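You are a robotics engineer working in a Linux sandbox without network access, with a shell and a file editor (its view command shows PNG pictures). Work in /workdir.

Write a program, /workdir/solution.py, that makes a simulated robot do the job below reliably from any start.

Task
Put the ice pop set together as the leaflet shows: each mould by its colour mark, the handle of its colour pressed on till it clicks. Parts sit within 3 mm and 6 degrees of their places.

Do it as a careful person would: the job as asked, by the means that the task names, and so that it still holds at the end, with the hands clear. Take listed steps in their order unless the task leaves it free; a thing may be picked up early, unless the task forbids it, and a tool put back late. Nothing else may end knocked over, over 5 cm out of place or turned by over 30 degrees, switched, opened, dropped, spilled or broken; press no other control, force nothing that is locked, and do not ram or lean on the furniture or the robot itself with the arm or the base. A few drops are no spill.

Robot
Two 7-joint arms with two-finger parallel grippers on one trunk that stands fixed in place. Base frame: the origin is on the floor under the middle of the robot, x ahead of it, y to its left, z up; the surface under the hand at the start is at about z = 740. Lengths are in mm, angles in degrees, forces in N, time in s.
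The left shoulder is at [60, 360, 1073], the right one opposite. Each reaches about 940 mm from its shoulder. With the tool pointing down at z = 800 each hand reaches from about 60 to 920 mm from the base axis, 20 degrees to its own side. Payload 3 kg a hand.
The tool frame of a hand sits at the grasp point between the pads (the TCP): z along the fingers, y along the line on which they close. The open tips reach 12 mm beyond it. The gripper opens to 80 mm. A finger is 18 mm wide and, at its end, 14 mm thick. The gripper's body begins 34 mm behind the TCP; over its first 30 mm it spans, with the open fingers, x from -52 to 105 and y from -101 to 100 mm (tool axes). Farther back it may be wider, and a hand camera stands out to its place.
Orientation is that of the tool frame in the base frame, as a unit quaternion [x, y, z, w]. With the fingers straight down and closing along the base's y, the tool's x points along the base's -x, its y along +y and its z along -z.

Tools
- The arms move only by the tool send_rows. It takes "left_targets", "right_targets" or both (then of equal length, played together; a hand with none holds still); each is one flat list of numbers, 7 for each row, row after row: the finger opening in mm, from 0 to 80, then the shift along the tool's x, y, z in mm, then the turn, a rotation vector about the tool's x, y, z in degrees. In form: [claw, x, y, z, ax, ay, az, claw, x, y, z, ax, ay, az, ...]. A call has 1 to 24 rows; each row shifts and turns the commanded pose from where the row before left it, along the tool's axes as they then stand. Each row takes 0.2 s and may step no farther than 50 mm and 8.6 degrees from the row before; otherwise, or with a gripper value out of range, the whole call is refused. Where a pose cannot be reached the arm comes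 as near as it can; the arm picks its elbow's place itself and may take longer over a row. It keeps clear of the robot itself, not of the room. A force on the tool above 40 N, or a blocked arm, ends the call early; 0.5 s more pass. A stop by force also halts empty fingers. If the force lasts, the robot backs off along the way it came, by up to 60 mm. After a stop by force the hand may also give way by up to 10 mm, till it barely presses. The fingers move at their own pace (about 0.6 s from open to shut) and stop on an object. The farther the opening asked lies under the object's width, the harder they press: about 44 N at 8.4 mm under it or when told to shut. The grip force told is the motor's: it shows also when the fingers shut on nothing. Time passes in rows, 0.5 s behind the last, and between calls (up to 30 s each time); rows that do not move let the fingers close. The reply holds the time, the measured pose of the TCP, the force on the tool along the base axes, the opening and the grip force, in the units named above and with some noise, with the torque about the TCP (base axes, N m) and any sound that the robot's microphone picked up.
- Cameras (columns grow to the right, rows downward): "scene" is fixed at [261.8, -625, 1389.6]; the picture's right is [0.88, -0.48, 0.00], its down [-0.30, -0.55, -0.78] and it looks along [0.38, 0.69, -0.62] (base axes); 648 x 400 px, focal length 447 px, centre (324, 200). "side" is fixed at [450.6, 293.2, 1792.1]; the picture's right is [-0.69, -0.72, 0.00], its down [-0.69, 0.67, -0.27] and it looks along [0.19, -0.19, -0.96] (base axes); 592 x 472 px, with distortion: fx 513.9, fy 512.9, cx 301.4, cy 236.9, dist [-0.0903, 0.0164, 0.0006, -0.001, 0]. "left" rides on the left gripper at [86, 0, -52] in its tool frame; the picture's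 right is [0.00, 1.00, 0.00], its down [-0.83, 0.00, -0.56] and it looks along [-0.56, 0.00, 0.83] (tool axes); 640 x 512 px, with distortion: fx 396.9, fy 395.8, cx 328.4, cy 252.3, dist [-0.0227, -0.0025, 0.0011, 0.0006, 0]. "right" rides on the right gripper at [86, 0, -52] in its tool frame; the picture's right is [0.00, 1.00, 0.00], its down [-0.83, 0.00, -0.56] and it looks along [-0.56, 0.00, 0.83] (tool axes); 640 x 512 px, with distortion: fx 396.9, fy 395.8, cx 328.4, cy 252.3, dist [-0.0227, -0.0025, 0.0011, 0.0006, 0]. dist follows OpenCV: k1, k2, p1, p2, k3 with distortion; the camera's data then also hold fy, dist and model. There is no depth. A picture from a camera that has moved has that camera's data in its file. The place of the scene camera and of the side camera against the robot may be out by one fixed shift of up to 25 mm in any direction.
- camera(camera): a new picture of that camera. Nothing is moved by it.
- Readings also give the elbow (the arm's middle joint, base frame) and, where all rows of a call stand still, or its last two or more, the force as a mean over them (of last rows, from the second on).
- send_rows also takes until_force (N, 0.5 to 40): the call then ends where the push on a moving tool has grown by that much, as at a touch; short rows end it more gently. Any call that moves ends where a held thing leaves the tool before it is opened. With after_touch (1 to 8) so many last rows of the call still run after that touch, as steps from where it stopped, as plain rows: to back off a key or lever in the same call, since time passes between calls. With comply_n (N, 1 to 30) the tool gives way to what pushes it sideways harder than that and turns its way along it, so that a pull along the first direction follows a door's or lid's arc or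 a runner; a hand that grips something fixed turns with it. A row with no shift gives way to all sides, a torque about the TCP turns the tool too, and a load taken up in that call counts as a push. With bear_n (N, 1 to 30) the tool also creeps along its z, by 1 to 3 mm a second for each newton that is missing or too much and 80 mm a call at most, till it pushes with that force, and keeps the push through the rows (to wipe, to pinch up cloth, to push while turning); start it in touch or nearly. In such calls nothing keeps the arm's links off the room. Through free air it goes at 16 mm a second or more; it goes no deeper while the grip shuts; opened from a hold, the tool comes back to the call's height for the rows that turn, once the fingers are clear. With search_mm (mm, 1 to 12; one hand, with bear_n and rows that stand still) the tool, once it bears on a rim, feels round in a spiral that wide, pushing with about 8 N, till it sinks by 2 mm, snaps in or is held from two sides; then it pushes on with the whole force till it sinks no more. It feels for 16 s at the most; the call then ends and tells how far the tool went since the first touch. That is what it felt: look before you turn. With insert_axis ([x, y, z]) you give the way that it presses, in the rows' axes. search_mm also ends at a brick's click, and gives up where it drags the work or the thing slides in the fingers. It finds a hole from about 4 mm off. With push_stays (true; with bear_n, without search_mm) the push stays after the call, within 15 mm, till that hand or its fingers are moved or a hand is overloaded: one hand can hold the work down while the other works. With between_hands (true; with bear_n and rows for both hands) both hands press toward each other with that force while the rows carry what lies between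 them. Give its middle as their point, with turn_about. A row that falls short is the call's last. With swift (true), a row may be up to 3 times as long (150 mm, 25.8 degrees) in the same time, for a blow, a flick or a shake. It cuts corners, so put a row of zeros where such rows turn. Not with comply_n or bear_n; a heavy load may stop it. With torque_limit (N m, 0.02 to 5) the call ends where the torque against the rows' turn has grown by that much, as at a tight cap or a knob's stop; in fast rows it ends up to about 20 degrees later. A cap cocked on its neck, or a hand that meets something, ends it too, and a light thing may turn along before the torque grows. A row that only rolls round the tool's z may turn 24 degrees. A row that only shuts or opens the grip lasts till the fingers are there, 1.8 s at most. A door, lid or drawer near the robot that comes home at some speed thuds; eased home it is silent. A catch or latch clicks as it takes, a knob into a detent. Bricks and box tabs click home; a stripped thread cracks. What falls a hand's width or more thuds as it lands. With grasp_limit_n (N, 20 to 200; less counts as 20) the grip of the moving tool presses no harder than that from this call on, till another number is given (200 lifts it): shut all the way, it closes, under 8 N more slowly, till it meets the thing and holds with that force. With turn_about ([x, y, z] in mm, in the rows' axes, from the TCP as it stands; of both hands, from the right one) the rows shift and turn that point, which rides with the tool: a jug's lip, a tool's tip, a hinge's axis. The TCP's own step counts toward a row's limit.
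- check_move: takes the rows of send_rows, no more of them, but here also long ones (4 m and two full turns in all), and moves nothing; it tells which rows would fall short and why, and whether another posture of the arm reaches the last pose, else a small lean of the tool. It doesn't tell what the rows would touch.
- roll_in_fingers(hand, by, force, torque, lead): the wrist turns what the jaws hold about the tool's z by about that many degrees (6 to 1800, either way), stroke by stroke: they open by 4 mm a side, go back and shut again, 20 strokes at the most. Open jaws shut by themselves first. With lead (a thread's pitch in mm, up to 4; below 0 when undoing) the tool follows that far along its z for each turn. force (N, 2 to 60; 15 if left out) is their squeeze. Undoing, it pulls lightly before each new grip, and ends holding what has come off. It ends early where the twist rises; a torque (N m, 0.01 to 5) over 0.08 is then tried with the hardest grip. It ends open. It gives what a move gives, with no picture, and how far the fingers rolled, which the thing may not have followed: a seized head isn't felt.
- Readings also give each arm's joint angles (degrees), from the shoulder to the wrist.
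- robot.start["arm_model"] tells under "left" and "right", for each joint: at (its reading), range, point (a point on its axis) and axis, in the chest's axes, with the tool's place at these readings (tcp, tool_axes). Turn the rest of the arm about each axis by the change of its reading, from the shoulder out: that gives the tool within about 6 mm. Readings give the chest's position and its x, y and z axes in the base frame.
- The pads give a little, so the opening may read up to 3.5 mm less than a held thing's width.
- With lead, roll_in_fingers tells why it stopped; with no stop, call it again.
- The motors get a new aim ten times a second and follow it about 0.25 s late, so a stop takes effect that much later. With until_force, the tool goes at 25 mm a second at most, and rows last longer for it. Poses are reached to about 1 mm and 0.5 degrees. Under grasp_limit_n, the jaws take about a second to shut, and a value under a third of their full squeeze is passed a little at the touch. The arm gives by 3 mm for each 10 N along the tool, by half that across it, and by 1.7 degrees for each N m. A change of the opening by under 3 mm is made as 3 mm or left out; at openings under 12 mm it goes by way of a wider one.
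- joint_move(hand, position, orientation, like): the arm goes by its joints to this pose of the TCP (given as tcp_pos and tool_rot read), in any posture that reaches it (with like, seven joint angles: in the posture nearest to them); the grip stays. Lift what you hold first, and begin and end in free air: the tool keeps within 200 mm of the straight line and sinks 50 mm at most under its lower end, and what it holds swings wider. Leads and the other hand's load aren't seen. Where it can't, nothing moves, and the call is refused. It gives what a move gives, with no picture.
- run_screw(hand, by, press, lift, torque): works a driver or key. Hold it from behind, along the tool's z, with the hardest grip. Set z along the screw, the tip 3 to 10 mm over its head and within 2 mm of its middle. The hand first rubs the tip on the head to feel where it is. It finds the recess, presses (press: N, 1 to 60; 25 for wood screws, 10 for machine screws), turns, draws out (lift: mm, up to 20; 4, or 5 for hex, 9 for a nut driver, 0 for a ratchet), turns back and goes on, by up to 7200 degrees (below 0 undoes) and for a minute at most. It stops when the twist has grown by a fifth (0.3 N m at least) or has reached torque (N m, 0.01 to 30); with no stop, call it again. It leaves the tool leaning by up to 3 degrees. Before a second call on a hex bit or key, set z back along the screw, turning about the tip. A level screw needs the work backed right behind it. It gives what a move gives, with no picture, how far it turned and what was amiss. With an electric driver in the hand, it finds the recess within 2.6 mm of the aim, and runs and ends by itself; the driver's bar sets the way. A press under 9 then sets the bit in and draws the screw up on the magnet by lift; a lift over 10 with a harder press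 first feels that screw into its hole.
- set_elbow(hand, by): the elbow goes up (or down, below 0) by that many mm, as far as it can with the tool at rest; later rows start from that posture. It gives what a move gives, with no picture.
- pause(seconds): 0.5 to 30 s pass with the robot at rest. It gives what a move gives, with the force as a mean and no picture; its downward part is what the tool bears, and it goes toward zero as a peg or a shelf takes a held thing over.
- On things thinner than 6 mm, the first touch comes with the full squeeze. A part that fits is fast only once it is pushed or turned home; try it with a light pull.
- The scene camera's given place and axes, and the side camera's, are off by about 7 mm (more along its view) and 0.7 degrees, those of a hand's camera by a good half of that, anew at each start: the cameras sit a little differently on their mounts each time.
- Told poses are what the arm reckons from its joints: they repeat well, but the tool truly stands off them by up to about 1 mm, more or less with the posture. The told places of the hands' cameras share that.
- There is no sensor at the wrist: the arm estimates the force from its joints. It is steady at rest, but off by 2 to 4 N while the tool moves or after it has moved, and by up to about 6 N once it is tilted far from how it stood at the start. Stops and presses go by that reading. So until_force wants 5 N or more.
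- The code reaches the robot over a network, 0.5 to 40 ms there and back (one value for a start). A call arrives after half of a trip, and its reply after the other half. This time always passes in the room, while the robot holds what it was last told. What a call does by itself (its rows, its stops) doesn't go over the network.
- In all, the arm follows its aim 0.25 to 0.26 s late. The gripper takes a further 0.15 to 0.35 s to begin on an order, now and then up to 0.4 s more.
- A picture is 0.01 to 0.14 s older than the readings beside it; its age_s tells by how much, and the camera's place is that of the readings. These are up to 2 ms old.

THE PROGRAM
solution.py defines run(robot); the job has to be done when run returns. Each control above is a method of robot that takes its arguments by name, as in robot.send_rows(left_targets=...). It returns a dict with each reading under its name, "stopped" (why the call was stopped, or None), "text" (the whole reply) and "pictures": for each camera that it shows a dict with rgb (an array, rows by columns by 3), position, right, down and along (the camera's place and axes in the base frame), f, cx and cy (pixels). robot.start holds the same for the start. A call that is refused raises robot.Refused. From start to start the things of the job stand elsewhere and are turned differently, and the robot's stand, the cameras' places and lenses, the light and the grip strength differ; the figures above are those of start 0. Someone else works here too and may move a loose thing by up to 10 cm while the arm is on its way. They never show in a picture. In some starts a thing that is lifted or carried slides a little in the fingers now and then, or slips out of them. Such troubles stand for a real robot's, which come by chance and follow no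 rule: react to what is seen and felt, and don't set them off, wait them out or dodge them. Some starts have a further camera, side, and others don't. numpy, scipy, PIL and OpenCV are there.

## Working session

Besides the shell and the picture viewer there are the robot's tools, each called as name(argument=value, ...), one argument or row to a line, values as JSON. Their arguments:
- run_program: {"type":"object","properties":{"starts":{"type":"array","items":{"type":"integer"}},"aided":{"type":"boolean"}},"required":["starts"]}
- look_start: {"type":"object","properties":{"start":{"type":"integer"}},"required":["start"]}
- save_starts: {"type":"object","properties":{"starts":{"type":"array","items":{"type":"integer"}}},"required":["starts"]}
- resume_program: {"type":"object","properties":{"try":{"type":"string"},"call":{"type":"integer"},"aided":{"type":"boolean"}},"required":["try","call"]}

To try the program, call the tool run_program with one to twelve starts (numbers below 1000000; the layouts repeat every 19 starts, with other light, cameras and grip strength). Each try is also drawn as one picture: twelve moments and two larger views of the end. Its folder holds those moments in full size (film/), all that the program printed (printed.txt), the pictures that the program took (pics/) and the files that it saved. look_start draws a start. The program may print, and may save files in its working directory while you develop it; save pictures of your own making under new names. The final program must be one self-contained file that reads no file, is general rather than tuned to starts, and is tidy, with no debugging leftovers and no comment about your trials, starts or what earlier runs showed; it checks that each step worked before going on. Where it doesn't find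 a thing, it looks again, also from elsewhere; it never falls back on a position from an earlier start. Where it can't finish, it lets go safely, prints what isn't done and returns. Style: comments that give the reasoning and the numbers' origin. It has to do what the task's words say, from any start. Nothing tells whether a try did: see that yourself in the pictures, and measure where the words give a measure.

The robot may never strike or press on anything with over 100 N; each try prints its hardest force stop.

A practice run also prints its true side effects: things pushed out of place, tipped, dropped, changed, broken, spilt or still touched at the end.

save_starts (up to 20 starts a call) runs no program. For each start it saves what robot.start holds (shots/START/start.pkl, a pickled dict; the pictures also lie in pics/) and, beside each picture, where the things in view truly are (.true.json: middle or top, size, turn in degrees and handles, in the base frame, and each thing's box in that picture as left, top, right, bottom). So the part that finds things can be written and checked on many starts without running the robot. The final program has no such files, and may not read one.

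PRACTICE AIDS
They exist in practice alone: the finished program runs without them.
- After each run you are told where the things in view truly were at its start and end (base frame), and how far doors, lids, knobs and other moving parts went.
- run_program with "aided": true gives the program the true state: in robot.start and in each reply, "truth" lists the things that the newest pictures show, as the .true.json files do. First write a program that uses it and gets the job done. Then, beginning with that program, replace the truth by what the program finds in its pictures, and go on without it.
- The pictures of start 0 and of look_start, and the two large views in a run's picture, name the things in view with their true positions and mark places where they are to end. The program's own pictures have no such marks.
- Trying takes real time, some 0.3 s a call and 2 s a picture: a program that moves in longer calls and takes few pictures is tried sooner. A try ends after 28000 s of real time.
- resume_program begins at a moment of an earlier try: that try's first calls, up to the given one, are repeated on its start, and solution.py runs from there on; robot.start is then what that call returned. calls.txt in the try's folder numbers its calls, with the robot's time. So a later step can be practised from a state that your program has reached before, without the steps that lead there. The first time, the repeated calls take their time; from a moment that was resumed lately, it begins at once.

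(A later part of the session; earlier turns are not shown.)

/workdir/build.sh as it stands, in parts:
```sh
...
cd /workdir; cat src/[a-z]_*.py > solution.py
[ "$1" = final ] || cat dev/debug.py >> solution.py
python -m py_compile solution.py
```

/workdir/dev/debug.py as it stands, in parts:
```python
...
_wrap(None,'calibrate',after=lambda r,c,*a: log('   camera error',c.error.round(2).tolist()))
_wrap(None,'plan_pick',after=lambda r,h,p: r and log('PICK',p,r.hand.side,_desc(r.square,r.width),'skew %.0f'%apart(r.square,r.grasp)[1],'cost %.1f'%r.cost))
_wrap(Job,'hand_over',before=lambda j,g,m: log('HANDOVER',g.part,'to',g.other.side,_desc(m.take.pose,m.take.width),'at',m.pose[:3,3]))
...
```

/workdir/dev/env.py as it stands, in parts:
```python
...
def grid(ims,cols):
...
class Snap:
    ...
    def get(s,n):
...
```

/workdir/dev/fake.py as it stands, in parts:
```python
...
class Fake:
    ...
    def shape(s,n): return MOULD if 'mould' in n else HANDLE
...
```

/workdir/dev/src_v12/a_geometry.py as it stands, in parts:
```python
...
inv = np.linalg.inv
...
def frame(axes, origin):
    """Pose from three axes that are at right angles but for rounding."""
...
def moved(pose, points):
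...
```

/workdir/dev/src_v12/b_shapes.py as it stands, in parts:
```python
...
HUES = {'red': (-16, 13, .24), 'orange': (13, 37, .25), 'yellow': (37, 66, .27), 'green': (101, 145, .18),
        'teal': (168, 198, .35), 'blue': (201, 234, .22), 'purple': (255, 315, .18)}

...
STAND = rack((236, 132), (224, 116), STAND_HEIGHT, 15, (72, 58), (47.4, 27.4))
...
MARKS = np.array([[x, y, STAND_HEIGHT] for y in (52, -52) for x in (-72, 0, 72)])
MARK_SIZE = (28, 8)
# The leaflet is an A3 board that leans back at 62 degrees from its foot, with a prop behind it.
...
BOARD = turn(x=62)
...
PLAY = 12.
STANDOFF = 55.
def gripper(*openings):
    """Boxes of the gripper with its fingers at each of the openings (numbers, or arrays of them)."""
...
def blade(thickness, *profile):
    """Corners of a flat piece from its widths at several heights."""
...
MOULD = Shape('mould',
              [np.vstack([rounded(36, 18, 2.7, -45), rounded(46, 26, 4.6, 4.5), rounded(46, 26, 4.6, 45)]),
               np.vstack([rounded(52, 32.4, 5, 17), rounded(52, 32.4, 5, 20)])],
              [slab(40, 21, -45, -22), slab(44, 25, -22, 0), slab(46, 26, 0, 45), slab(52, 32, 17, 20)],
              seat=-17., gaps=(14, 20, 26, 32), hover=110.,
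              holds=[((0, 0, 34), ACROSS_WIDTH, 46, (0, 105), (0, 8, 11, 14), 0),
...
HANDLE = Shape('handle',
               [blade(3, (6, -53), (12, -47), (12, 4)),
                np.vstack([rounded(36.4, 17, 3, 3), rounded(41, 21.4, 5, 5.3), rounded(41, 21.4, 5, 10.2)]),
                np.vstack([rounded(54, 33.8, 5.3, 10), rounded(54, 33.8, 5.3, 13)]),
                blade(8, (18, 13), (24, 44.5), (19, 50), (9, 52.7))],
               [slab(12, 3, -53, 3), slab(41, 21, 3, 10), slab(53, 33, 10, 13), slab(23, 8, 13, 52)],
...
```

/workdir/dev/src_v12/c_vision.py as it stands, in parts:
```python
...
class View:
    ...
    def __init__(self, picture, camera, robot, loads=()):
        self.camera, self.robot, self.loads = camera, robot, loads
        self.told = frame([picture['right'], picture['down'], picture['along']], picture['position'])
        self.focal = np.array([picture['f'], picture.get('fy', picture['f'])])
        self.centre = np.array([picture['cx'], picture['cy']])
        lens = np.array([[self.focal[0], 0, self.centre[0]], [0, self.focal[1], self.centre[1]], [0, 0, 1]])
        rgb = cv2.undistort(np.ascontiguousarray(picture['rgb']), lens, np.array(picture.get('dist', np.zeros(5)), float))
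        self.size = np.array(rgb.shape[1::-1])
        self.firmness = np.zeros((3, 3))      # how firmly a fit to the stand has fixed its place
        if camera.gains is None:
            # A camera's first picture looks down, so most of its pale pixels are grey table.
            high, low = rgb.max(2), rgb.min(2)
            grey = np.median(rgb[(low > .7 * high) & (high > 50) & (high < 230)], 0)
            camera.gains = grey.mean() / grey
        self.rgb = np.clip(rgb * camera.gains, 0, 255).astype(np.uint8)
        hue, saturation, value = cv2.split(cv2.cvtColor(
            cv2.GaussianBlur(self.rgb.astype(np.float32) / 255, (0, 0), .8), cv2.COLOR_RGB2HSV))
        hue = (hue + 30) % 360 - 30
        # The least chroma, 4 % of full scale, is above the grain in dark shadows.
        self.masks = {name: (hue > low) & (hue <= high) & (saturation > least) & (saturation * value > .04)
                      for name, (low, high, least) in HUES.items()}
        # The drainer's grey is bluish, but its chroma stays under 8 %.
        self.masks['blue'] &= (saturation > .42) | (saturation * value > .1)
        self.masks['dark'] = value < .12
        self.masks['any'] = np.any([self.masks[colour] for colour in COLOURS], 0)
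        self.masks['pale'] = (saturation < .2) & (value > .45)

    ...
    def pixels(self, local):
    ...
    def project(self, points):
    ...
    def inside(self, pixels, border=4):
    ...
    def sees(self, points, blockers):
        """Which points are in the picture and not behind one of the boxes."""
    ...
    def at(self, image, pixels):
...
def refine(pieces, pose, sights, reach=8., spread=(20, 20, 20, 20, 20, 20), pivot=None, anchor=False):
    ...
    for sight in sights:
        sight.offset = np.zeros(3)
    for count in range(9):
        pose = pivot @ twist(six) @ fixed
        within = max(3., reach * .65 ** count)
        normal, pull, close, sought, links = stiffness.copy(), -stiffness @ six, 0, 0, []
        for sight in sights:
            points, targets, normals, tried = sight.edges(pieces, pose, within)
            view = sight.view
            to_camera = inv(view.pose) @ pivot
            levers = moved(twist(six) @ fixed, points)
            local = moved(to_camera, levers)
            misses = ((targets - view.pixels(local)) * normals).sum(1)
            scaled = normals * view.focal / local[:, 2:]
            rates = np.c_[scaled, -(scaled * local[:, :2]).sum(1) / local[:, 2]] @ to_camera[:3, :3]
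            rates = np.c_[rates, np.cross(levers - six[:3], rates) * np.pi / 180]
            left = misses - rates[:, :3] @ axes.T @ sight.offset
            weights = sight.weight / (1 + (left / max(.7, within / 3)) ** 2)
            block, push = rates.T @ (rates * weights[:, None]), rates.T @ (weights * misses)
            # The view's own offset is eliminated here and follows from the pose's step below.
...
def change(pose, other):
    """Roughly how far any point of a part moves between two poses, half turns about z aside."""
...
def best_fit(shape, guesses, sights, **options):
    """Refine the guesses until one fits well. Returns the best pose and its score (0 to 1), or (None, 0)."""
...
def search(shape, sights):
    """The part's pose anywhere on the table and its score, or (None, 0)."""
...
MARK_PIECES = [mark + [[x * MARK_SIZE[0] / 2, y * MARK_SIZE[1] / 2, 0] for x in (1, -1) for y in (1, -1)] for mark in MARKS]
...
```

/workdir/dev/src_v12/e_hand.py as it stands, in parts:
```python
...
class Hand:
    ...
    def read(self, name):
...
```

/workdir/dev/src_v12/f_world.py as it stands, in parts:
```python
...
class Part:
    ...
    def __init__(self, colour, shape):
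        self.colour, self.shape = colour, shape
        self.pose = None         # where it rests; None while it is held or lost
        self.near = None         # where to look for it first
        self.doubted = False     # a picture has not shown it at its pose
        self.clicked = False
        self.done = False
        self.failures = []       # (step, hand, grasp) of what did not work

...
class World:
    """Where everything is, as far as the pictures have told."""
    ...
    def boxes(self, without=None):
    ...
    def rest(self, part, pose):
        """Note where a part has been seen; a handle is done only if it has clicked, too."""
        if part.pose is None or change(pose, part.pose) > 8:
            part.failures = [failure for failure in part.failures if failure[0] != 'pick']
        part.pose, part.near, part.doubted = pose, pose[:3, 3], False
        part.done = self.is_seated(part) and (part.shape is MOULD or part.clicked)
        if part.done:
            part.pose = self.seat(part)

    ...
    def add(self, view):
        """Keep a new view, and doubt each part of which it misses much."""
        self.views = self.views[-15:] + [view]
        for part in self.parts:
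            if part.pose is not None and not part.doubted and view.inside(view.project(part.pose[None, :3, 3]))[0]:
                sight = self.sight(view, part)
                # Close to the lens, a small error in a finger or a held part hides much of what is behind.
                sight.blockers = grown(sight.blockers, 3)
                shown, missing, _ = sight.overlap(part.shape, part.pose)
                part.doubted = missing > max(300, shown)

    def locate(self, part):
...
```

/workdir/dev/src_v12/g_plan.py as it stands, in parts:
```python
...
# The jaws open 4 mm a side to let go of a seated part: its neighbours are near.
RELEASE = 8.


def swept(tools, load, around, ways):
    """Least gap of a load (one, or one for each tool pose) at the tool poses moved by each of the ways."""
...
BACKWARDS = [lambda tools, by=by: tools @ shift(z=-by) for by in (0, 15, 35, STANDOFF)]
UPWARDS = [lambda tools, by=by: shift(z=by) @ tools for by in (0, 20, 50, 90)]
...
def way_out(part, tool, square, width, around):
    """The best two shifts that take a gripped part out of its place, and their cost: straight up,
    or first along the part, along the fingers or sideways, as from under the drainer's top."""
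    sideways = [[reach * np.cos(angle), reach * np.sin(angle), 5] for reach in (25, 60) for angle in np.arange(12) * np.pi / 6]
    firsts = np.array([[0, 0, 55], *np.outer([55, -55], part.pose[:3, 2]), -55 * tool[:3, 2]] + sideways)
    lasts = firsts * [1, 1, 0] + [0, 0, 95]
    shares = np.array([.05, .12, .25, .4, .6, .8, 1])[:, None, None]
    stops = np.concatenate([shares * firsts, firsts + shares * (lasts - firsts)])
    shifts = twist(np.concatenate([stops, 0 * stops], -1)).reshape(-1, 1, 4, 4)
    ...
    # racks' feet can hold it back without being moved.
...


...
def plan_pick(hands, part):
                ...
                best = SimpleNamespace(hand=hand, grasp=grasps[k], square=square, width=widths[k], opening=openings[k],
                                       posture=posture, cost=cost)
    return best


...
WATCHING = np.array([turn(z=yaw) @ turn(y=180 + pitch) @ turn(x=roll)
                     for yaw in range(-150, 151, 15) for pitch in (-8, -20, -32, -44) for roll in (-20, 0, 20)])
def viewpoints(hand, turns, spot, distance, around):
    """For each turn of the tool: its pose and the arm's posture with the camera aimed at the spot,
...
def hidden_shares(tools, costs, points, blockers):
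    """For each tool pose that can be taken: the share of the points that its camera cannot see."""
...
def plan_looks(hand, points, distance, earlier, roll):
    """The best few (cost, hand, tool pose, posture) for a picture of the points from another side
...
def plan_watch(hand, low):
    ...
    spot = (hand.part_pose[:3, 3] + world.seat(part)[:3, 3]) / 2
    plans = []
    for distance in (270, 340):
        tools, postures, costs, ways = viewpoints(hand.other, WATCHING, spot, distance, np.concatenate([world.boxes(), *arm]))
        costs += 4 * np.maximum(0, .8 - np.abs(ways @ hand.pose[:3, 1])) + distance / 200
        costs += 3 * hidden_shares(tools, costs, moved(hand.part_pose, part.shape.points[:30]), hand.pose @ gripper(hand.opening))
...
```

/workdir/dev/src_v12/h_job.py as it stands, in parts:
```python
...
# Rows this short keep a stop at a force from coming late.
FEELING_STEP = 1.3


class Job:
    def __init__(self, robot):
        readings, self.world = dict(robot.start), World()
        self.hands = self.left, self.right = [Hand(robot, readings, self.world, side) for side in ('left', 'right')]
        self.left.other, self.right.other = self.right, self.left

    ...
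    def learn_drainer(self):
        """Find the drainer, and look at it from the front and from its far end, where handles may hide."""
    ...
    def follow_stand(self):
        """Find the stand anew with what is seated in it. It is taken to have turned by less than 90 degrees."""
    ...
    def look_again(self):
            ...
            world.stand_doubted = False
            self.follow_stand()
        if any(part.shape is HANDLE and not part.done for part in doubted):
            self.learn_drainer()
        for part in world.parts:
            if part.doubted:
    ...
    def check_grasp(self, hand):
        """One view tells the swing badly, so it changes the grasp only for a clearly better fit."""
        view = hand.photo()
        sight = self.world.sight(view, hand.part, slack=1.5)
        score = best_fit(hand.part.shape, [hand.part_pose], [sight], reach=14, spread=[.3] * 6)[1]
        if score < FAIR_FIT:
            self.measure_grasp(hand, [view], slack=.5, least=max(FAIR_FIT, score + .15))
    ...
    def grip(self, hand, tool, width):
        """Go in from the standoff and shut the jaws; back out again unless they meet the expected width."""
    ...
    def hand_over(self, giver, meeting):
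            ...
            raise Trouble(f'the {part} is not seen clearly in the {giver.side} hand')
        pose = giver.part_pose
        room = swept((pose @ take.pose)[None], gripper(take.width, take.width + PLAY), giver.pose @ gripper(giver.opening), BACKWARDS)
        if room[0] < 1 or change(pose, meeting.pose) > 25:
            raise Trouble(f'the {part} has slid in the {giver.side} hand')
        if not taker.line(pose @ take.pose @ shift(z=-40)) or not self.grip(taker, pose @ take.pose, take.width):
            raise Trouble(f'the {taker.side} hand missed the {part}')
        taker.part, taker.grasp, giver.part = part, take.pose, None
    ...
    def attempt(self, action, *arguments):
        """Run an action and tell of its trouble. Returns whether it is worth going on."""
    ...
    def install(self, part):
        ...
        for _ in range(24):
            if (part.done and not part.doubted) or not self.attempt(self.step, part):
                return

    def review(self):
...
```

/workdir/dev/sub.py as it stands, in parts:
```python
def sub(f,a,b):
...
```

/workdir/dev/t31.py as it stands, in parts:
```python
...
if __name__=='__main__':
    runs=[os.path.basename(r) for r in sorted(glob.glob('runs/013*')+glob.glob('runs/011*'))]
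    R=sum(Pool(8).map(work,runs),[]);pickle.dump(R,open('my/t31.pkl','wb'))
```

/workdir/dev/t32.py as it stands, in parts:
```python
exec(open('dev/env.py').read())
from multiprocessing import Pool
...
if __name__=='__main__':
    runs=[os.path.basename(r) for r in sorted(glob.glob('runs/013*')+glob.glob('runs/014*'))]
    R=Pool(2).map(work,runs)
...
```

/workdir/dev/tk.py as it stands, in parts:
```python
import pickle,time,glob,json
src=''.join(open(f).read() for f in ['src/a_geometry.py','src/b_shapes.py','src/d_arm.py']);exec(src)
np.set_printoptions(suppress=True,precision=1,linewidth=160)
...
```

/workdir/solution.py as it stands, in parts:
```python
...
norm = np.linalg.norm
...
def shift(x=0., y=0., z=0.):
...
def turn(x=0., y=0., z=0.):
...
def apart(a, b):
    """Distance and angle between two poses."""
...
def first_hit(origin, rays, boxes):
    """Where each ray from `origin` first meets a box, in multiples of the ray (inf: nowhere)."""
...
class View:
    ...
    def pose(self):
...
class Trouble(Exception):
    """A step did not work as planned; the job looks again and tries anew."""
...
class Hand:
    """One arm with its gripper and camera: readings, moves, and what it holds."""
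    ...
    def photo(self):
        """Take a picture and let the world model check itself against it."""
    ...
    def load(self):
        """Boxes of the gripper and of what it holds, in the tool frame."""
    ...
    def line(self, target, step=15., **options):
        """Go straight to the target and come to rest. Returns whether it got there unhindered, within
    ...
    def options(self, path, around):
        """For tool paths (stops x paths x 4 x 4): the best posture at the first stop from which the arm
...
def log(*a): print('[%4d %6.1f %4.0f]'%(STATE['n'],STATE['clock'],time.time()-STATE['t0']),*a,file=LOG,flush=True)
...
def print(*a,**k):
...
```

```bash
cd /workdir && cat > dev/t33.py <<'E'
exec(open('dev/env.py').read())
runs={}
for r in sorted(glob.glob('runs/011*')+glob.glob('runs/013*')):
    runs[int(r.split('start')[1])%19]=os.path.basename(r)
ims=[]
for lay in sorted(runs):
    S=Snap(runs[lay]);L=S.d[-1]['leaflet'];best=None
    g=np.stack(np.meshgrid(np.arange(-210,210,1.),np.arange(297,0,-1.)),-1);pts=moved(L@BOARD,np.dstack([g,np.zeros(g.shape[:2])]).reshape(-1,3))
    for e in S.d[::2]:
        p=e['pic'];T=frame([p['right'],p['down'],p['along']],p['position']);loc=moved(inv(T),pts[::997]);uv=loc[:,:2]/np.maximum(loc[:,2:],5)*p['f']+[p['cx'],p['cy']]
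        ins=((uv>0)&(uv<[640,380])).all(1).mean();area=cv2.contourArea(cv2.convexHull(uv.astype(np.float32)))
        sc=ins**8*area
        if best is None or sc>best[0]: best=(sc,e['n'])
    w,v,P=S.get(best[1]);uv=v.project(pts).reshape(297,420,2).astype(np.float32)
    im=cv2.remap(v.rgb[...,::-1].copy(),uv[...,0],uv[...,1],cv2.INTER_CUBIC);cv2.putText(im,str(lay),(380,290),0,.7,(0,0,255),2);ims.append(im)
cv2.imwrite('my/leaflets.png',grid(ims,4))
E
OMP_NUM_THREADS=1 python dev/t33.py
```

```text
(no output)
```

View /workdir/my/leaflets.png

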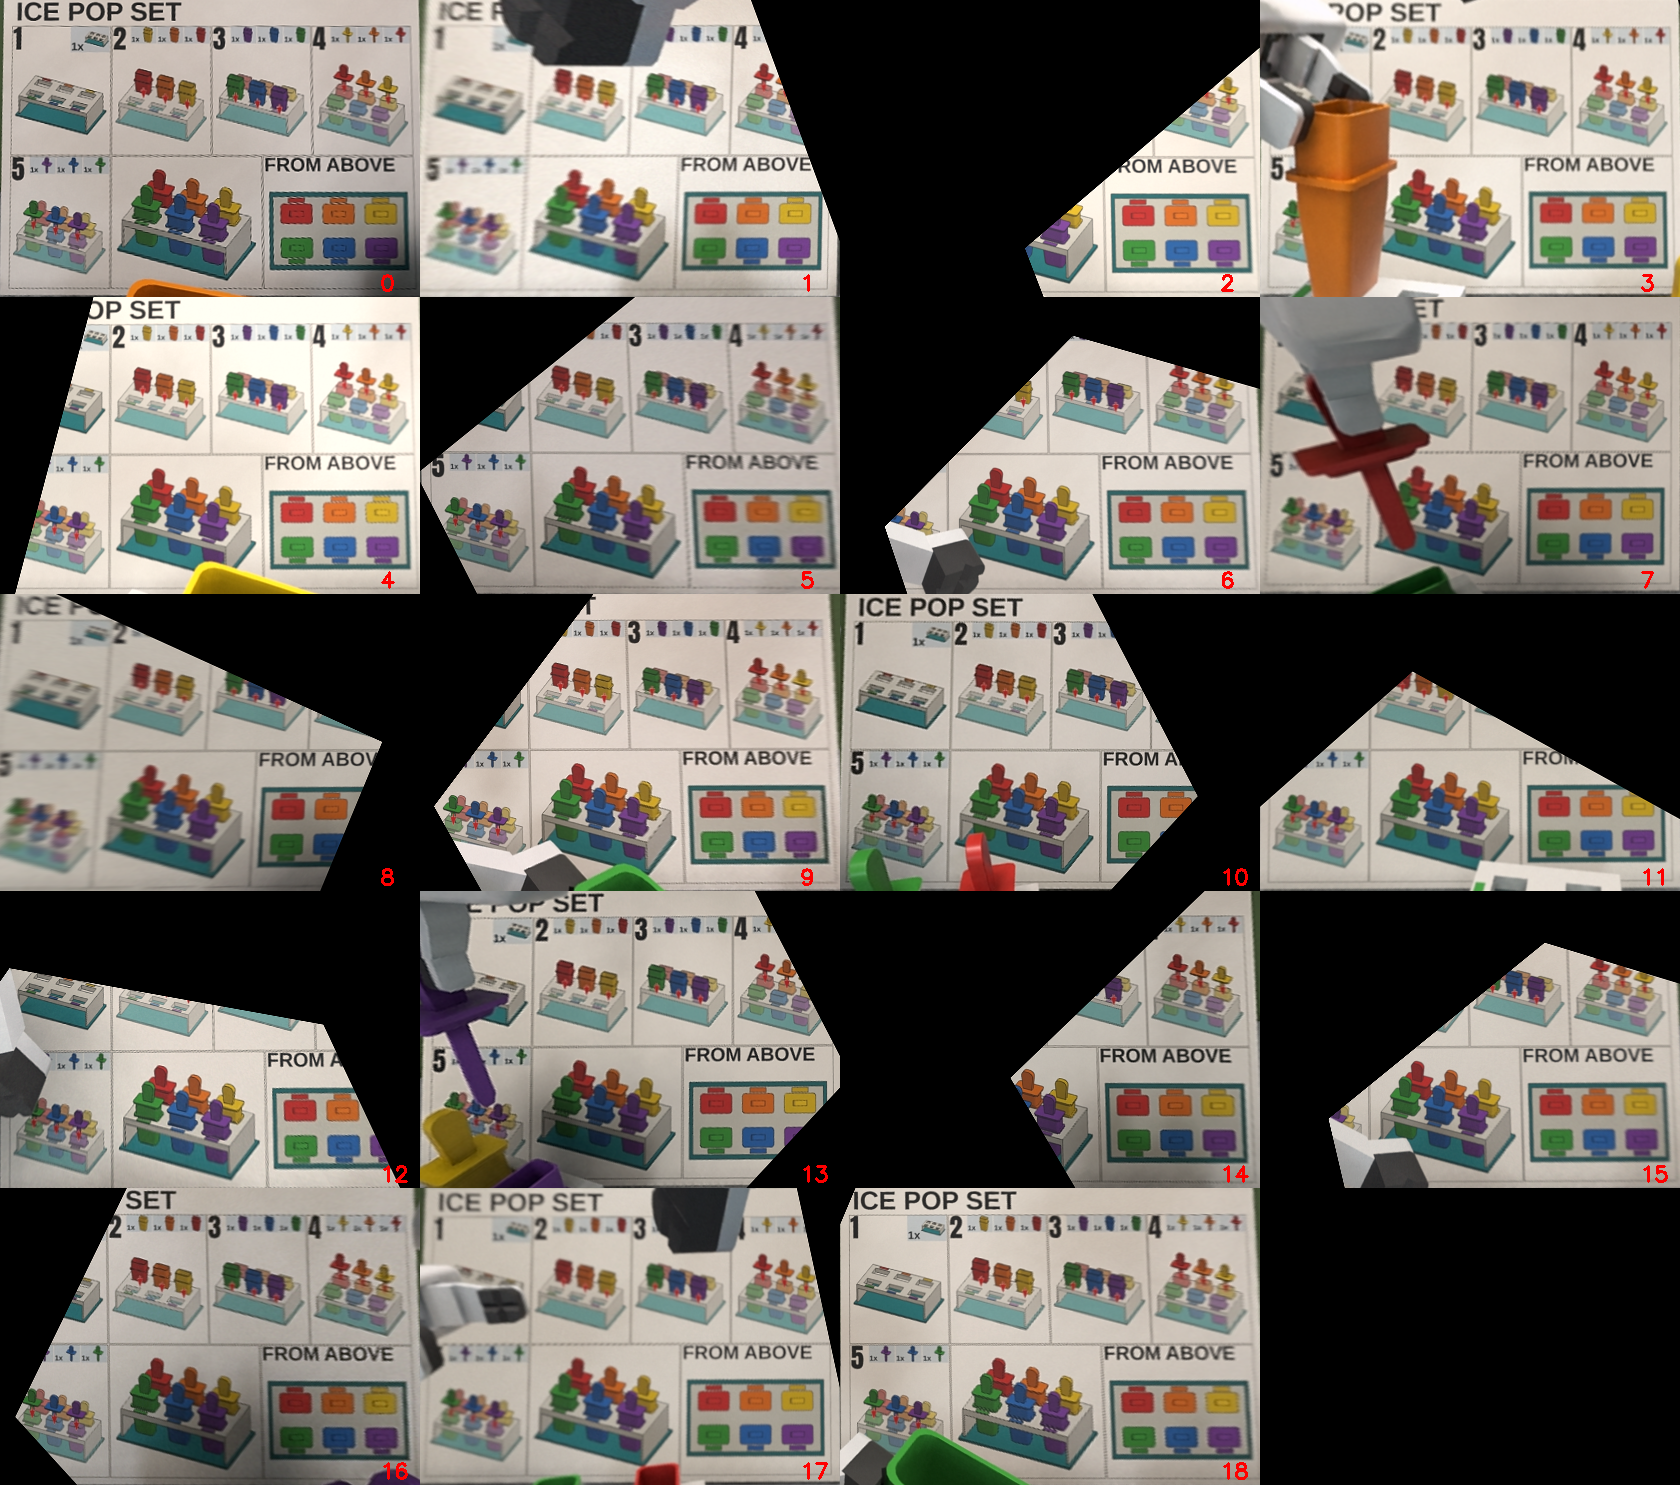

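```bash
cd /workdir && cat > /tmp/e2.py <<'E'
import sys;sys.path.insert(0,'dev')
from sub import sub
sub('src/b_shapes.py',"'purple': (255, 315, .18)","'purple': (255, 330, .18)")
sub('src/g_plan.py','''    lasts = firsts * [1, 1, 0] + [0, 0, 95]
''','''    # An upright part may stand in a slot, a hole or a mould, which any other way would drag along.
    firsts = firsts[:2] if part.pose[2, 2] > .9 else firsts
    lasts = firsts * [1, 1, 0] + [0, 0, 95]
''')
sub('src/f_world.py','''        self.doubted = False     # a picture has not shown it at its pose
''','''        self.doubted = False     # a picture has not shown it at its pose
        self.false_alarms = 0    # how often it was then found there all the same
''')
sub('src/f_world.py','''            part.failures = [failure for failure in part.failures if failure[0] != 'pick']
''','''            part.failures = [failure for failure in part.failures if failure[0] != 'pick']
        elif part.doubted:
            part.false_alarms += 1
''')
sub('src/f_world.py','''                part.doubted = missing > max(300, shown)
''','''                part.doubted = missing > max(300, shown) * (1 + part.false_alarms)
''')
sub('src/h_job.py','''            self.follow_stand()
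        if any(part.shape is HANDLE and not part.done for part in doubted):
            self.learn_drainer()
''','''            self.attempt(self.follow_stand)
        if any(part.shape is HANDLE and not part.done for part in doubted):
            self.attempt(self.learn_drainer)
''')
sub('src/h_job.py','''            if (part.done and not part.doubted) or not self.attempt(self.step, part):
                return
''','''            if (part.done and not part.doubted) or self.readings['clock'] > PATIENCE:
                return
            if not self.attempt(self.step, part):
                return
''')
sub('src/h_job.py','''FEELING_STEP = 1.3
''','''FEELING_STEP = 1.3
# The job takes about a quarter of an hour. After eight times that (in s) it is given up.
PATIENCE = 7200.
''')
sub('src/h_job.py','''        readings, self.world = dict(robot.start), World()
        self.hands = self.left, self.right = [Hand(robot, readings, self.world, side) for side in ('left', 'right')]
''','''        self.readings, self.world = dict(robot.start), World()
        self.hands = [Hand(robot, self.readings, self.world, side) for side in ('left', 'right')]
        self.left, self.right = self.hands
''')
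sub('src/g_plan.py','''                                       posture=posture, cost=cost)''','''                                       posture=posture)''')
sub('dev/debug.py',""",'skew %.0f'%apart(r.square,r.grasp)[1],'cost %.1f'%r.cost))""",""",'skew %.0f'%apart(r.square,r.grasp)[1]))""")
E
python /tmp/e2.py && ./build.sh final && awk 'length>120{print FILENAME":"FNR": "length": "$0}' src/*.py; python -m pyflakes solution.py 2>&1 | head; python -m pycodestyle --max-line-length=120 solution.py 2>&1 | head -5; grep -n clock dev/fake.py | head -3
```

```text
src/c_vision.py:28: 122:         rgb = cv2.undistort(np.ascontiguousarray(picture['rgb']), lens, np.array(picture.get('dist', np.zeros(5)), float))
src/c_vision.py:165: 124:         cv2.drawContours(filled, cv2.findContours(filled, cv2.RETR_EXTERNAL, cv2.CHAIN_APPROX_SIMPLE)[0], -1, 1, cv2.FILLED)
src/c_vision.py:169: 125:         hidden = first_hit(origin, rays, self.blockers) < np.minimum(first_hit(origin, rays, pose @ shape.boxes), depth + 55)
src/c_vision.py:173: 127:         return np.array([shown.sum(), 4 * (~hidden & view.inside(missing)).sum(), beyond.sum()]) * (depth / view.focal[0]) ** 2
src/c_vision.py:239: 125:         seen = sight.view.sees(grid[chosen], sight.blockers) & ~sight.view.at(sight.unsure, sight.view.project(grid[chosen]))
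src/c_vision.py:268: 126:         nearest = np.stack(ndimage.distance_transform_edt(~sight.mask, return_distances=False, return_indices=True)[::-1], -1)
src/c_vision.py:283: 127:             seen = view.inside(drawn) & ~view.at(sight.unsure, drawn) & (front[cell[..., 1], cell[..., 0]] > local[..., 2] - 4)
src/c_vision.py:290: 122:             misses = np.maximum(0, norm(gaps, axis=-1) - np.r_[np.full(len(shape.points), .7), np.full(len(pixels), 2.5)])
src/c_vision.py:295: 135:             rates = np.concatenate([ways, -(ways * local[..., :2]).sum(-1, keepdims=True) / local[..., 2:]], -1) @ to_camera[:, :3, :3]
src/c_vision.py:369: 123:             kernel = sum(weight * np.clip((np.array([width, depth]) / 2 - np.abs(local - [x, y])).min(-1) / 2.5 + .5, 0, 1)
src/c_vision.py:376: 124: MARK_PIECES = [mark + [[x * MARK_SIZE[0] / 2, y * MARK_SIZE[1] / 2, 0] for x in (1, -1) for y in (1, -1)] for mark in MARKS]
src/c_vision.py:384: 123:     colour = [(x, y, width, depth, weight) for x, y, _ in MARKS for width, depth, weight in ((30, 10, 1.5), (56, 14, -.5))]
src/c_vision.py:407: 121:     for span, steps, gap in (((150, 200, 24), (31, 41, 13), 8), ((12, 80, 4), (9, 41, 9), 4), ((3, 4, 1), (7, 9, 5), 2)):
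src/c_vision.py:412: 126:             inner, outer = (view.pixels(moved(inv(view.pose) @ boards, rim[:, :3] + way * rim[:, 3:])) for way in (-gap, gap))
src/f_world.py:129: 124:         pieces = MARK_PIECES + [moved(inv(self.stand) @ part.pose, piece) for part in seated for piece in part.shape.pieces]
src/f_world.py:133: 134:             blockers = np.concatenate([view.robot, stand @ shift(z=-.3) @ STAND] + [pose @ part.shape.boxes for part, pose in others])
src/f_world.py:147: 127:         poses = np.array([part.pose for part in self.parts if part.shape is MOULD and part.pose is not None and not part.done])
src/g_plan.py:88: 127:     sideways = [[reach * np.cos(angle), reach * np.sin(angle), 5] for reach in (25, 60) for angle in np.arange(12) * np.pi / 6]
src/g_plan.py:104: 122:     costs = 1.5 * np.maximum(0, 1 - room / 6).mean(0) + np.maximum(0, 1 - room.min(0)) + norm(firsts[:, :2], axis=1) / 300
src/g_plan.py:139: 127:             postures, strain = hand.options([tools[some] @ shift(z=-STANDOFF), tools[some], shift(z=95) @ tools[some]], around)
src/g_plan.py:165: 131:     load = np.concatenate([giver.grasp @ giver.load(), giver.grasp @ back @ giving, take.pose @ back @ taking, take.pose @ taking])
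src/g_plan.py:201: 121:     costs += (tools @ inv(hand.grasp))[:, 2, 3] / 20 + np.where(swept(tools, load, around[1:], UPWARDS) >= 10, 0, np.inf)
src/g_plan.py:262: 126:         tools, postures, costs, ways = viewpoints(hand.other, WATCHING, spot, distance, np.concatenate([world.boxes(), *arm]))
src/g_plan.py:264: 130:         costs += 3 * hidden_shares(tools, costs, moved(hand.part_pose, part.shape.points[:30]), hand.pose @ gripper(hand.opening))
src/h_job.py:30: 131:         plans = [plan for hand in hands or self.hands for plan in plan_looks(hand, np.atleast_2d(points), distance, earlier, roll)]
src/h_job.py:213: 131:         pose, score = best_fit(part.shape, [part.pose], [world.sight(view, part, slack=.5)], reach=14, spread=(2, 2, 1.5, 2, 2, 2),
src/h_job.py:255: 134:         room = swept((pose @ take.pose)[None], gripper(take.width, take.width + PLAY), giver.pose @ gripper(giver.opening), BACKWARDS)
python3.13: No module named pyflakes
python3.13: No module named pycodestyle
81:        o=dict(stopped=stopped,text=text,pictures={},clock=s.n)
```

```bash
cd /workdir && cat > /tmp/e3.py <<'E'
import sys;sys.path.insert(0,'dev')
from sub import sub
C='src/c_vision.py';F='src/f_world.py';G='src/g_plan.py';H='src/h_job.py'
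sub(C,'''        rgb = cv2.undistort(np.ascontiguousarray(picture['rgb']), lens, np.array(picture.get('dist', np.zeros(5)), float))
''','''        distortion = np.array(picture.get('dist', np.zeros(5)), float)
        rgb = cv2.undistort(np.ascontiguousarray(picture['rgb']), lens, distortion)
''')
sub(C,'''        cv2.drawContours(filled, cv2.findContours(filled, cv2.RETR_EXTERNAL, cv2.CHAIN_APPROX_SIMPLE)[0], -1, 1, cv2.FILLED)
''','''        rims = cv2.findContours(filled, cv2.RETR_EXTERNAL, cv2.CHAIN_APPROX_SIMPLE)[0]
        cv2.drawContours(filled, rims, -1, 1, cv2.FILLED)
''')
sub(C,'''        hidden = first_hit(origin, rays, self.blockers) < np.minimum(first_hit(origin, rays, pose @ shape.boxes), depth + 55)
''','''        surface = np.minimum(first_hit(origin, rays, pose @ shape.boxes), depth + 55)
        hidden = first_hit(origin, rays, self.blockers) < surface
''')
sub(C,'''        return np.array([shown.sum(), 4 * (~hidden & view.inside(missing)).sum(), beyond.sum()]) * (depth / view.focal[0]) ** 2
''','''        counts = np.array([shown.sum(), 4 * (~hidden & view.inside(missing)).sum(), beyond.sum()])
        return counts * (depth / view.focal[0]) ** 2
''')
sub(C,'''        seen = sight.view.sees(grid[chosen], sight.blockers) & ~sight.view.at(sight.unsure, sight.view.project(grid[chosen]))
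''','''        view = sight.view
        seen = view.sees(grid[chosen], sight.blockers) & ~view.at(sight.unsure, view.project(grid[chosen]))
        # A view that shows something else there counts double: gloss and shadow are rare, chance overlaps are not.
''')
sub(C,'''        nearest = np.stack(ndimage.distance_transform_edt(~sight.mask, return_distances=False, return_indices=True)[::-1], -1)
''','''        nearest = np.stack(ndimage.distance_transform_edt(~sight.mask, return_indices=True)[1][::-1], -1)
''')
sub(C,'''            seen = view.inside(drawn) & ~view.at(sight.unsure, drawn) & (front[cell[..., 1], cell[..., 0]] > local[..., 2] - 4)
''','''            in_front = front[cell[..., 1], cell[..., 0]] > local[..., 2] - 4
            seen = view.inside(drawn) & ~view.at(sight.unsure, drawn) & in_front
''')
sub(C,'''            misses = np.maximum(0, norm(gaps, axis=-1) - np.r_[np.full(len(shape.points), .7), np.full(len(pixels), 2.5)])
''','''            # The part's points lie some 5 mm apart, so a pixel within half of that is well covered.
            allowed = np.r_[np.full(len(shape.points), .7), np.full(len(pixels), 2.5)]
            misses = np.maximum(0, norm(gaps, axis=-1) - allowed)
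''')
sub(C,'''            rates = np.concatenate([ways, -(ways * local[..., :2]).sum(-1, keepdims=True) / local[..., 2:]], -1) @ to_camera[:, :3, :3]
''','''            in_depth = -(ways * local[..., :2]).sum(-1, keepdims=True) / local[..., 2:]
            rates = np.concatenate([ways, in_depth], -1) @ to_camera[:, :3, :3]
''')
sub(C,'''            kernel = sum(weight * np.clip((np.array([width, depth]) / 2 - np.abs(local - [x, y])).min(-1) / 2.5 + .5, 0, 1)
                         for x, y, width, depth, weight in rectangles)
''','''            kernel = 0
            for x, y, width, depth, weight in rectangles:
                within = (np.array([width, depth]) / 2 - np.abs(local - [x, y])).min(-1)
                kernel = kernel + weight * np.clip(within / 2.5 + .5, 0, 1)
''')
sub(C,'''MARK_PIECES = [mark + [[x * MARK_SIZE[0] / 2, y * MARK_SIZE[1] / 2, 0] for x in (1, -1) for y in (1, -1)] for mark in MARKS]
''','''MARK_PIECES = [mark + blade(MARK_DEPTH, (MARK_WIDTH, 0)) for mark in MARKS]
''')
sub('src/b_shapes.py','MARK_SIZE = (28, 8)','MARK_WIDTH, MARK_DEPTH = 28, 8')
sub(C,'''    colour = [(x, y, width, depth, weight) for x, y, _ in MARKS for width, depth, weight in ((30, 10, 1.5), (56, 14, -.5))]
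''','''    colour = [(x, y, *patch) for x, y, _ in MARKS for patch in ((30, 10, 1.5), (56, 14, -.5))]
''')
sub(C,'''    for span, steps, gap in (((150, 200, 24), (31, 41, 13), 8), ((12, 80, 4), (9, 41, 9), 4), ((3, 4, 1), (7, 9, 5), 2)):
''','''    grids = ((150, 200, 24), (31, 41, 13), 8), ((12, 80, 4), (9, 41, 9), 4), ((3, 4, 1), (7, 9, 5), 2)
    for span, steps, gap in grids:
''')
sub(C,'''            inner, outer = (view.pixels(moved(inv(view.pose) @ boards, rim[:, :3] + way * rim[:, 3:])) for way in (-gap, gap))
''','''            inner, outer = (view.project(moved(boards, rim[:, :3] + way * rim[:, 3:])) for way in (-gap, gap))
''')
sub(F,'''        pieces = MARK_PIECES + [moved(inv(self.stand) @ part.pose, piece) for part in seated for piece in part.shape.pieces]
''','''        pieces = MARK_PIECES + [moved(inv(self.stand) @ part.pose, piece)
                                for part in seated for piece in part.shape.pieces]
''')
sub(F,'''            blockers = np.concatenate([view.robot, stand @ shift(z=-.3) @ STAND] + [pose @ part.shape.boxes for part, pose in others])
''','''            # The stand is taken a little low, or it would hide its own marks.
            blockers = np.concatenate([view.robot, stand @ shift(z=-.3) @ STAND]
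                                      + [pose @ part.shape.boxes for part, pose in others])
''')
sub(F,'''        poses = np.array([part.pose for part in self.parts if part.shape is MOULD and part.pose is not None and not part.done])
''','''        poses = np.array([part.pose for part in self.parts
                          if part.shape is MOULD and part.pose is not None and not part.done])
''')
sub(G,'''    sideways = [[reach * np.cos(angle), reach * np.sin(angle), 5] for reach in (25, 60) for angle in np.arange(12) * np.pi / 6]
''','''    sideways = [turn(z=yaw)[:3, :3] @ [reach, 0, 5] for reach in (25, 60) for yaw in range(0, 360, 30)]
''')
sub(G,'''    costs = 1.5 * np.maximum(0, 1 - room / 6).mean(0) + np.maximum(0, 1 - room.min(0)) + norm(firsts[:, :2], axis=1) / 300
''','''    # Tight stretches count, the tightest spot, and a little also the detour.
    costs = 1.5 * np.maximum(0, 1 - room / 6).mean(0) + np.maximum(0, 1 - room.min(0))
    costs += norm(firsts[:, :2], axis=1) / 300
''')
sub(G,'''            postures, strain = hand.options([tools[some] @ shift(z=-STANDOFF), tools[some], shift(z=95) @ tools[some]], around)
''','''            path = [tools[some] @ shift(z=-STANDOFF), tools[some], shift(z=LIFT) @ tools[some]]
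            postures, strain = hand.options(path, around)
''')
sub(G,'''    lasts = firsts * [1, 1, 0] + [0, 0, 95]
''','''    lasts = firsts * [1, 1, 0] + [0, 0, LIFT]
''')
sub(G,'''RELEASE = 8.
''','''RELEASE = 8.
# Lifted by this much, a part from the table is clear of the racks' tops.
LIFT = 95.
''')
sub(G,'''    load = np.concatenate([giver.grasp @ giver.load(), giver.grasp @ back @ giving, take.pose @ back @ taking, take.pose @ taking])
''','''    load = np.concatenate([giver.grasp @ giver.load(), giver.grasp @ back @ giving,
                           take.pose @ back @ taking, take.pose @ taking])
''')
sub(G,'''    costs += (tools @ inv(hand.grasp))[:, 2, 3] / 20 + np.where(swept(tools, load, around[1:], UPWARDS) >= 10, 0, np.inf)
''','''    costs += (tools @ inv(hand.grasp))[:, 2, 3] / 20
    costs[swept(tools, load, around[1:], UPWARDS) < 10] = np.inf
''')
sub(G,'''    plans = []
    for distance in (270, 340):
        tools, postures, costs, ways = viewpoints(hand.other, WATCHING, spot, distance, np.concatenate([world.boxes(), *arm]))
''','''    around, points = np.concatenate([world.boxes(), *arm]), moved(hand.part_pose, part.shape.points[:30])
    plans = []
    for distance in (270, 340):
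        tools, postures, costs, ways = viewpoints(hand.other, WATCHING, spot, distance, around)
''')
sub(G,'''        costs += 3 * hidden_shares(tools, costs, moved(hand.part_pose, part.shape.points[:30]), hand.pose @ gripper(hand.opening))
''','''        costs += 3 * hidden_shares(tools, costs, points, hand.pose @ gripper(hand.opening))
''')
sub(H,'''        plans = [plan for hand in hands or self.hands for plan in plan_looks(hand, np.atleast_2d(points), distance, earlier, roll)]
''','''        points = np.atleast_2d(points)
        plans = [plan for hand in hands or self.hands for plan in plan_looks(hand, points, distance, earlier, roll)]
''')
sub(H,'''        view = hand.photo()
        pose, score = best_fit(part.shape, [part.pose], [world.sight(view, part, slack=.5)], reach=14, spread=(2, 2, 1.5, 2, 2, 2),
                               pivot=shift(*part.pose[:3, 3]))
''','''        # The close view takes out the 2 mm or so that the far ones left, and shows whether anything has moved.
        sight = world.sight(hand.photo(), part, slack=.5)
        pose, score = best_fit(part.shape, [part.pose], [sight], reach=14, spread=(2, 2, 1.5, 2, 2, 2),
                               pivot=shift(*part.pose[:3, 3]))
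''')
sub(H,'''        pose = giver.part_pose
        room = swept((pose @ take.pose)[None], gripper(take.width, take.width + PLAY), giver.pose @ gripper(giver.opening), BACKWARDS)
        if room[0] < 1 or change(pose, meeting.pose) > 25:
            raise Trouble(f'the {part} has slid in the {giver.side} hand')
        if not taker.line(pose @ take.pose @ shift(z=-40)) or not self.grip(taker, pose @ take.pose, take.width):
''','''        tool, holder = giver.part_pose @ take.pose, giver.pose @ gripper(giver.opening)
        room = swept(tool[None], gripper(take.width, take.width + PLAY), holder, BACKWARDS)[0]
        if room < 1 or change(giver.part_pose, meeting.pose) > 25:
            raise Trouble(f'the {part} has slid in the {giver.side} hand')
        if not (taker.line(tool @ shift(z=-40)) and self.grip(taker, tool, take.width)):
''')
E
python /tmp/e3.py && ./build.sh final && awk 'length>120{print FILENAME":"FNR": "length": "$0}' src/*.py; python - <<'E'
import ast,re,glob,pickle,numpy as np
src=open('/workdir/solution.py').read();t=ast.parse(src)
names=set()
for n in ast.walk(t):
    if isinstance(n,(ast.FunctionDef,ast.ClassDef)): names.add(n.name)
    if isinstance(n,ast.Name) and isinstance(n.ctx,ast.Store): names.add(n.id)
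    if isinstance(n,ast.Attribute) and isinstance(n.ctx,ast.Store): names.add(n.attr)
    if isinstance(n,ast.alias): names.add(n.asname or n.name)
    if isinstance(n,ast.arg): names.add(n.arg)
print('used once:',[n for n in names if len(re.findall(r'\b'+re.escape(n)+r'\b',src))<2])
for f in ast.walk(t):
    if isinstance(f,ast.FunctionDef):
        st={n.id for n in ast.walk(f) if isinstance(n,ast.Name) and isinstance(n.ctx,ast.Store)}|{a.arg for a in f.args.args}
        ld={n.id for n in ast.walk(f) if isinstance(n,ast.Name) and isinstance(n.ctx,ast.Load)}
        if st-ld-{'_','self'}: print(f.name,st-ld-{'_','self'})
# ways out of upright parts so far
for r in sorted(glob.glob('/workdir/runs/01[134]*')):
    S={e['n']:e for e in pickle.load(open(r+'/snap.pkl','rb'))};name=None
    for l in open(r+'/log.txt'):
        m=re.search(r'PICK (\w+ \w+)',l)
        if m: name=m.group(1)
        if 'way out' in l and '[ 0.  0. 55.]' not in l:
            e=S[int(l[1:5])];T=[T for n,T,d in e['parts'] if n==name][0]
            if T[2,2]>.7: print(r[-12:],name,'up %.2f'%T[2,2],T[:3,3].round(),l[20:].strip())
E
```

```text
used once: ['run', '__str__']
011_start121 yellow handle up 1.00 [ 698. -137.  802.] way out [ 0. 25.  5.] cost 0.2
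011_start121 purple handle up 1.00 [ 643. -182.  804.] way out [ 0.6  2.2 55. ] cost 0.7
011_start121 blue handle up 1.00 [ 712. -263.  805.] way out [ 0.4 -0.1 55. ] cost 0.7
011_start122 yellow handle up 1.00 [ 740. -105.  804.] way out [ 0.4  2.4 54.9] cost 0.6
011_start123 yellow handle up 1.00 [ 732. -152.  803.] way out [ 0.   2.9 54.9] cost 0.6
011_start123 orange handle up 1.00 [ 668. -352.  803.] way out [ -0. -25.   5.] cost 0.2
011_start126 orange handle up 1.00 [ 632. -334.  804.] way out [ -0. -25.   5.] cost 0.2
011_start126 red handle up 1.00 [ 696. -296.  804.] way out [ 0.   0.4 55. ] cost 0.6
011_start126 blue handle up 1.00 [ 700. -217.  804.] way out [-0.9 -2.2 54.9] cost 0.6
011_start127 yellow handle up 1.00 [ 713. -132.  804.] way out [-0.2  0.1 55. ] cost 0.5
011_start127 red handle up 1.00 [ 713. -291.  804.] way out [ 0.5  0.2 55. ] cost 0.6
011_start127 blue handle up 1.00 [ 713. -212.  804.] way out [-0.1  1.1 55. ] cost 0.6
011_start127 green handle up 1.00 [ 643. -212.  803.] way out [-0.2  2.3 55. ] cost 0.6
011_start128 yellow handle up 1.00 [ 711. -191.  803.] way out [ 0.   1.9 55. ] cost 0.5
011_start128 red handle up 1.00 [ 712. -394.  803.] way out [ -0. -25.   5.] cost 0.3
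011_start128 purple handle up 1.00 [ 640. -190.  803.] way out [ 0.2  1.6 55. ] cost 0.5
011_start128 blue handle up 1.00 [ 710. -271.  804.] way out [-0.4 -2.1 55. ] cost 0.7
011_start128 green handle up 1.00 [ 639. -270.  804.] way out [-0.  -1.7 55. ] cost 0.6
011_start129 yellow handle up 1.00 [ 738. -162.  804.] way out [-0.5  2.  55. ] cost 0.7
011_start129 orange handle up 1.00 [ 696. -332.  804.] way out [ 0.4 -1.9 55. ] cost 0.6
011_start129 red handle up 1.00 [ 765. -320.  804.] way out [ 0.2 -0.8 55. ] cost 0.6
011_start129 purple handle up 0.98 [ 654. -128.  801.] way out [ 0. 25.  5.] cost 0.2
011_start129 blue handle up 1.00 [ 752. -241.  804.] way out [-0.3 -1.8 55. ] cost 0.5
011_start130 yellow handle up 1.00 [ 707. -219.  804.] way out [-0.4 -1.4 55. ] cost 0.6
011_start130 red handle up 1.00 [ 727. -378.  804.] way out [ 0.1  1.1 55. ] cost 0.6
011_start130 blue handle up 1.00 [ 717. -299.  804.] way out [-0.5 -1.8 55. ] cost 0.6
011_start130 green handle up 1.00 [ 648. -307.  804.] way out [ 0.1 -1.7 55. ] cost 0.6
011_start131 yellow handle up 1.00 [ 749. -107.  804.] way out [ 0.1  2.4 54.9] cost 0.5
011_start131 blue handle up 1.00 [ 761. -186.  804.] way out [ 0.2 -2.3 55. ] cost 0.5
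011_start132 yellow handle up 1.00 [ 695. -124.  804.] way out [-0.4  1.6 55. ] cost 0.5
011_start132 red handle up 1.00 [ 735. -279.  804.] way out [-0.1  0.6 55. ] cost 0.6
011_start132 red handle up 1.00 [ 735. -279.  806.] way out [-0.1  0.5 55. ] cost 0.6
011_start132 blue handle up 1.00 [ 715. -202.  805.] way out [ 0.  -1.9 55. ] cost 0.6
011_start132 green handle up 1.00 [ 647. -220.  804.] way out [ 0.2  0.3 55. ] cost 0.6
013_start133 yellow handle up 1.00 [ 714. -131.  804.] way out [ 0.3  0.3 55. ] cost 0.6
013_start133 red handle up 1.00 [ 713. -291.  804.] way out [ 0.2  0.6 55. ] cost 0.6
013_start133 green handle up 1.00 [ 643. -211.  804.] way out [ 0.2  1.5 55. ] cost 0.6
013_start134 yellow handle up 1.00 [ 714. -126.  804.] way out [-0.3  1.6 55. ] cost 0.7
013_start134 red handle up 1.00 [ 728. -285.  804.] way out [-0.2  0.9 55. ] cost 0.6
013_start134 blue handle up 1.00 [ 721. -206.  804.] way out [-0.3 -2.3 55. ] cost 0.6
013_start134 green handle up 1.00 [ 651. -212.  804.] way out [-0.1  0.2 55. ] cost 0.6
013_start135 yellow handle up 1.00 [ 731. -156.  804.] way out [ 0.2  1.4 55. ] cost 0.5
013_start135 orange handle up 1.00 [ 635. -303.  804.] way out [ 0.2  0.9 55. ] cost 0.5
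013_start135 red handle up 1.00 [ 705. -314.  804.] way out [-0.2  0.7 55. ] cost 0.5
013_start136 yellow handle up 1.00 [ 711. -130.  804.] way out [ 0.2  1.9 55. ] cost 0.6
013_start136 orange handle up 1.00 [ 648. -293.  805.] way out [-0.   1.1 55. ] cost 0.6
013_start136 blue handle up 1.00 [ 714. -210.  805.] way out [-0.1  0.4 55. ] cost 0.6
013_start137 yellow handle up 1.00 [ 811. -110.  804.] way out [-0.1  0.2 55. ] cost 0.5
013_start138 yellow handle up 1.00 [ 788. -139.  803.] way out [ 0.6  2.5 54.9] cost 0.6
013_start138 green handle up 1.00 [ 710. -211.  804.] way out [ 0.6  0.8 55. ] cost 0.5
013_start139 green handle up 1.00 [ 695. -216.  804.] way out [ 0.2  1.2 55. ] cost 0.6
013_start140 yellow handle up 1.00 [ 698. -136.  802.] way out [ 0. 25.  5.] cost 0.2
013_start140 purple handle up 1.00 [ 644. -182.  803.] way out [ 0.2  2.3 55. ] cost 0.6
013_start140 blue handle up 1.00 [ 714. -262.  804.] way out [-0.2  0.4 55. ] cost 0.6
013_start141 yellow handle up 1.00 [ 741. -104.  804.] way out [ 0.2  1.9 55. ] cost 0.7
013_start141 green handle up 1.00 [ 668. -182.  804.] way out [-0.  -0.1 55. ] cost 0.6
013_start142 orange handle up 1.00 [ 668. -351.  803.] way out [ -5.  -14.9  52.7] cost 0.2
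013_start143 yellow handle up 1.00 [ 713. -151.  803.] way out [ 0.3 -1.5 55. ] cost 0.7
013_start144 yellow handle up 1.00 [ 745. -120.  803.] way out [ 0.7  2.5 54.9] cost 0.5
013_start144 purple handle up 1.00 [ 676. -108.  804.] way out [ 0.9  2.7 54.9] cost 0.5
014_start145 yellow handle up 1.00 [ 703. -136.  804.] way out [ 0.3  1.6 55. ] cost 0.6
014_start145 orange handle up 1.00 [ 633. -334.  804.] way out [ -0. -25.   5.] cost 0.3
014_start145 red handle up 1.00 [ 697. -296.  804.] way out [-0.1  0.8 55. ] cost 0.5
014_start145 blue handle up 1.00 [ 700. -216.  804.] way out [-0.3 -2.  55. ] cost 0.6
014_start146 red handle up 1.00 [ 712. -291.  805.] way out [ 0.2  0.1 55. ] cost 0.5
014_start146 blue handle up 1.00 [ 712. -212.  805.] way out [-0.1  0.1 55. ] cost 0.5
014_start146 green handle up 1.00 [ 642. -211.  804.] way out [ 0.   1.6 55. ] cost 0.5
014_start147 yellow handle up 1.00 [ 712. -191.  804.] way out [ 0.   2.2 55. ] cost 0.6
014_start147 red handle up 1.00 [ 715. -394.  803.] way out [ -0. -25.   5.] cost 0.3
014_start147 purple handle up 1.00 [ 642. -190.  804.] way out [ 0.   1.7 55. ] cost 0.6
014_start147 blue handle up 1.00 [ 711. -271.  804.] way out [-0.1 -2.3 55. ] cost 0.6
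014_start147 green handle up 1.00 [ 641. -270.  804.] way out [-0.6 -2.  55. ] cost 0.6
014_start148 yellow handle up 1.00 [ 739. -162.  803.] way out [-0.3  1.4 55. ] cost 0.5
014_start148 purple handle up 0.98 [ 654. -127.  801.] way out [ 0. 25.  5.] cost 0.2
014_start149 yellow handle up 1.00 [ 707. -220.  804.] way out [-0.  -1.8 55. ] cost 0.6
014_start149 red handle up 1.00 [ 726. -379.  804.] way out [ 0.1  0.7 55. ] cost 0.5
014_start149 blue handle up 1.00 [ 717. -299.  804.] way out [-0.2 -1.9 55. ] cost 0.6
014_start149 green handle up 1.00 [ 647. -308.  804.] way out [ 0.3 -1.8 55. ] cost 0.6
014_start151 red handle up 1.00 [ 736. -278.  804.] way out [ 0.2  0.6 55. ] cost 0.5
014_start151 blue handle up 1.00 [ 716. -200.  805.] way out [-0.3 -2.4 54.9] cost 0.6
014_start151 green handle up 1.00 [ 648. -218.  804.] way out [ 0.2  0.3 55. ] cost 0.5
014_start151 green handle up 1.00 [ 649. -217.  806.] way out [ 0.3 -0.3 55. ] cost 0.7
014_start153 yellow handle up 1.00 [ 713. -125.  805.] way out [-0.   1.4 55. ] cost 0.6
014_start153 red handle up 1.00 [ 727. -284.  804.] way out [ 0.   0.6 55. ] cost 0.6
014_start153 blue handle up 1.00 [ 720. -205.  805.] way out [-0.2  0.7 55. ] cost 0.6
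014_start153 green handle up 1.00 [ 650. -211.  804.] way out [ 0.2  0.1 55. ] cost 0.6
014_start154 yellow handle up 1.00 [ 729. -157.  804.] way out [ 0.6  1.9 55. ] cost 0.6
014_start154 orange handle up 1.00 [ 634. -303.  804.] way out [ 0.  1. 55.] cost 0.6
014_start154 orange handle up 1.00 [642.  67. 832.] way out [-12.5  21.7   5. ] cost 0.2
014_start154 red handle up 1.00 [ 703. -315.  804.] way out [ 0.3  0.5 55. ] cost 0.6
014_start154 blue handle up 1.00 [ 716. -236.  804.] way out [-0.1  0.1 55. ] cost 0.6
```

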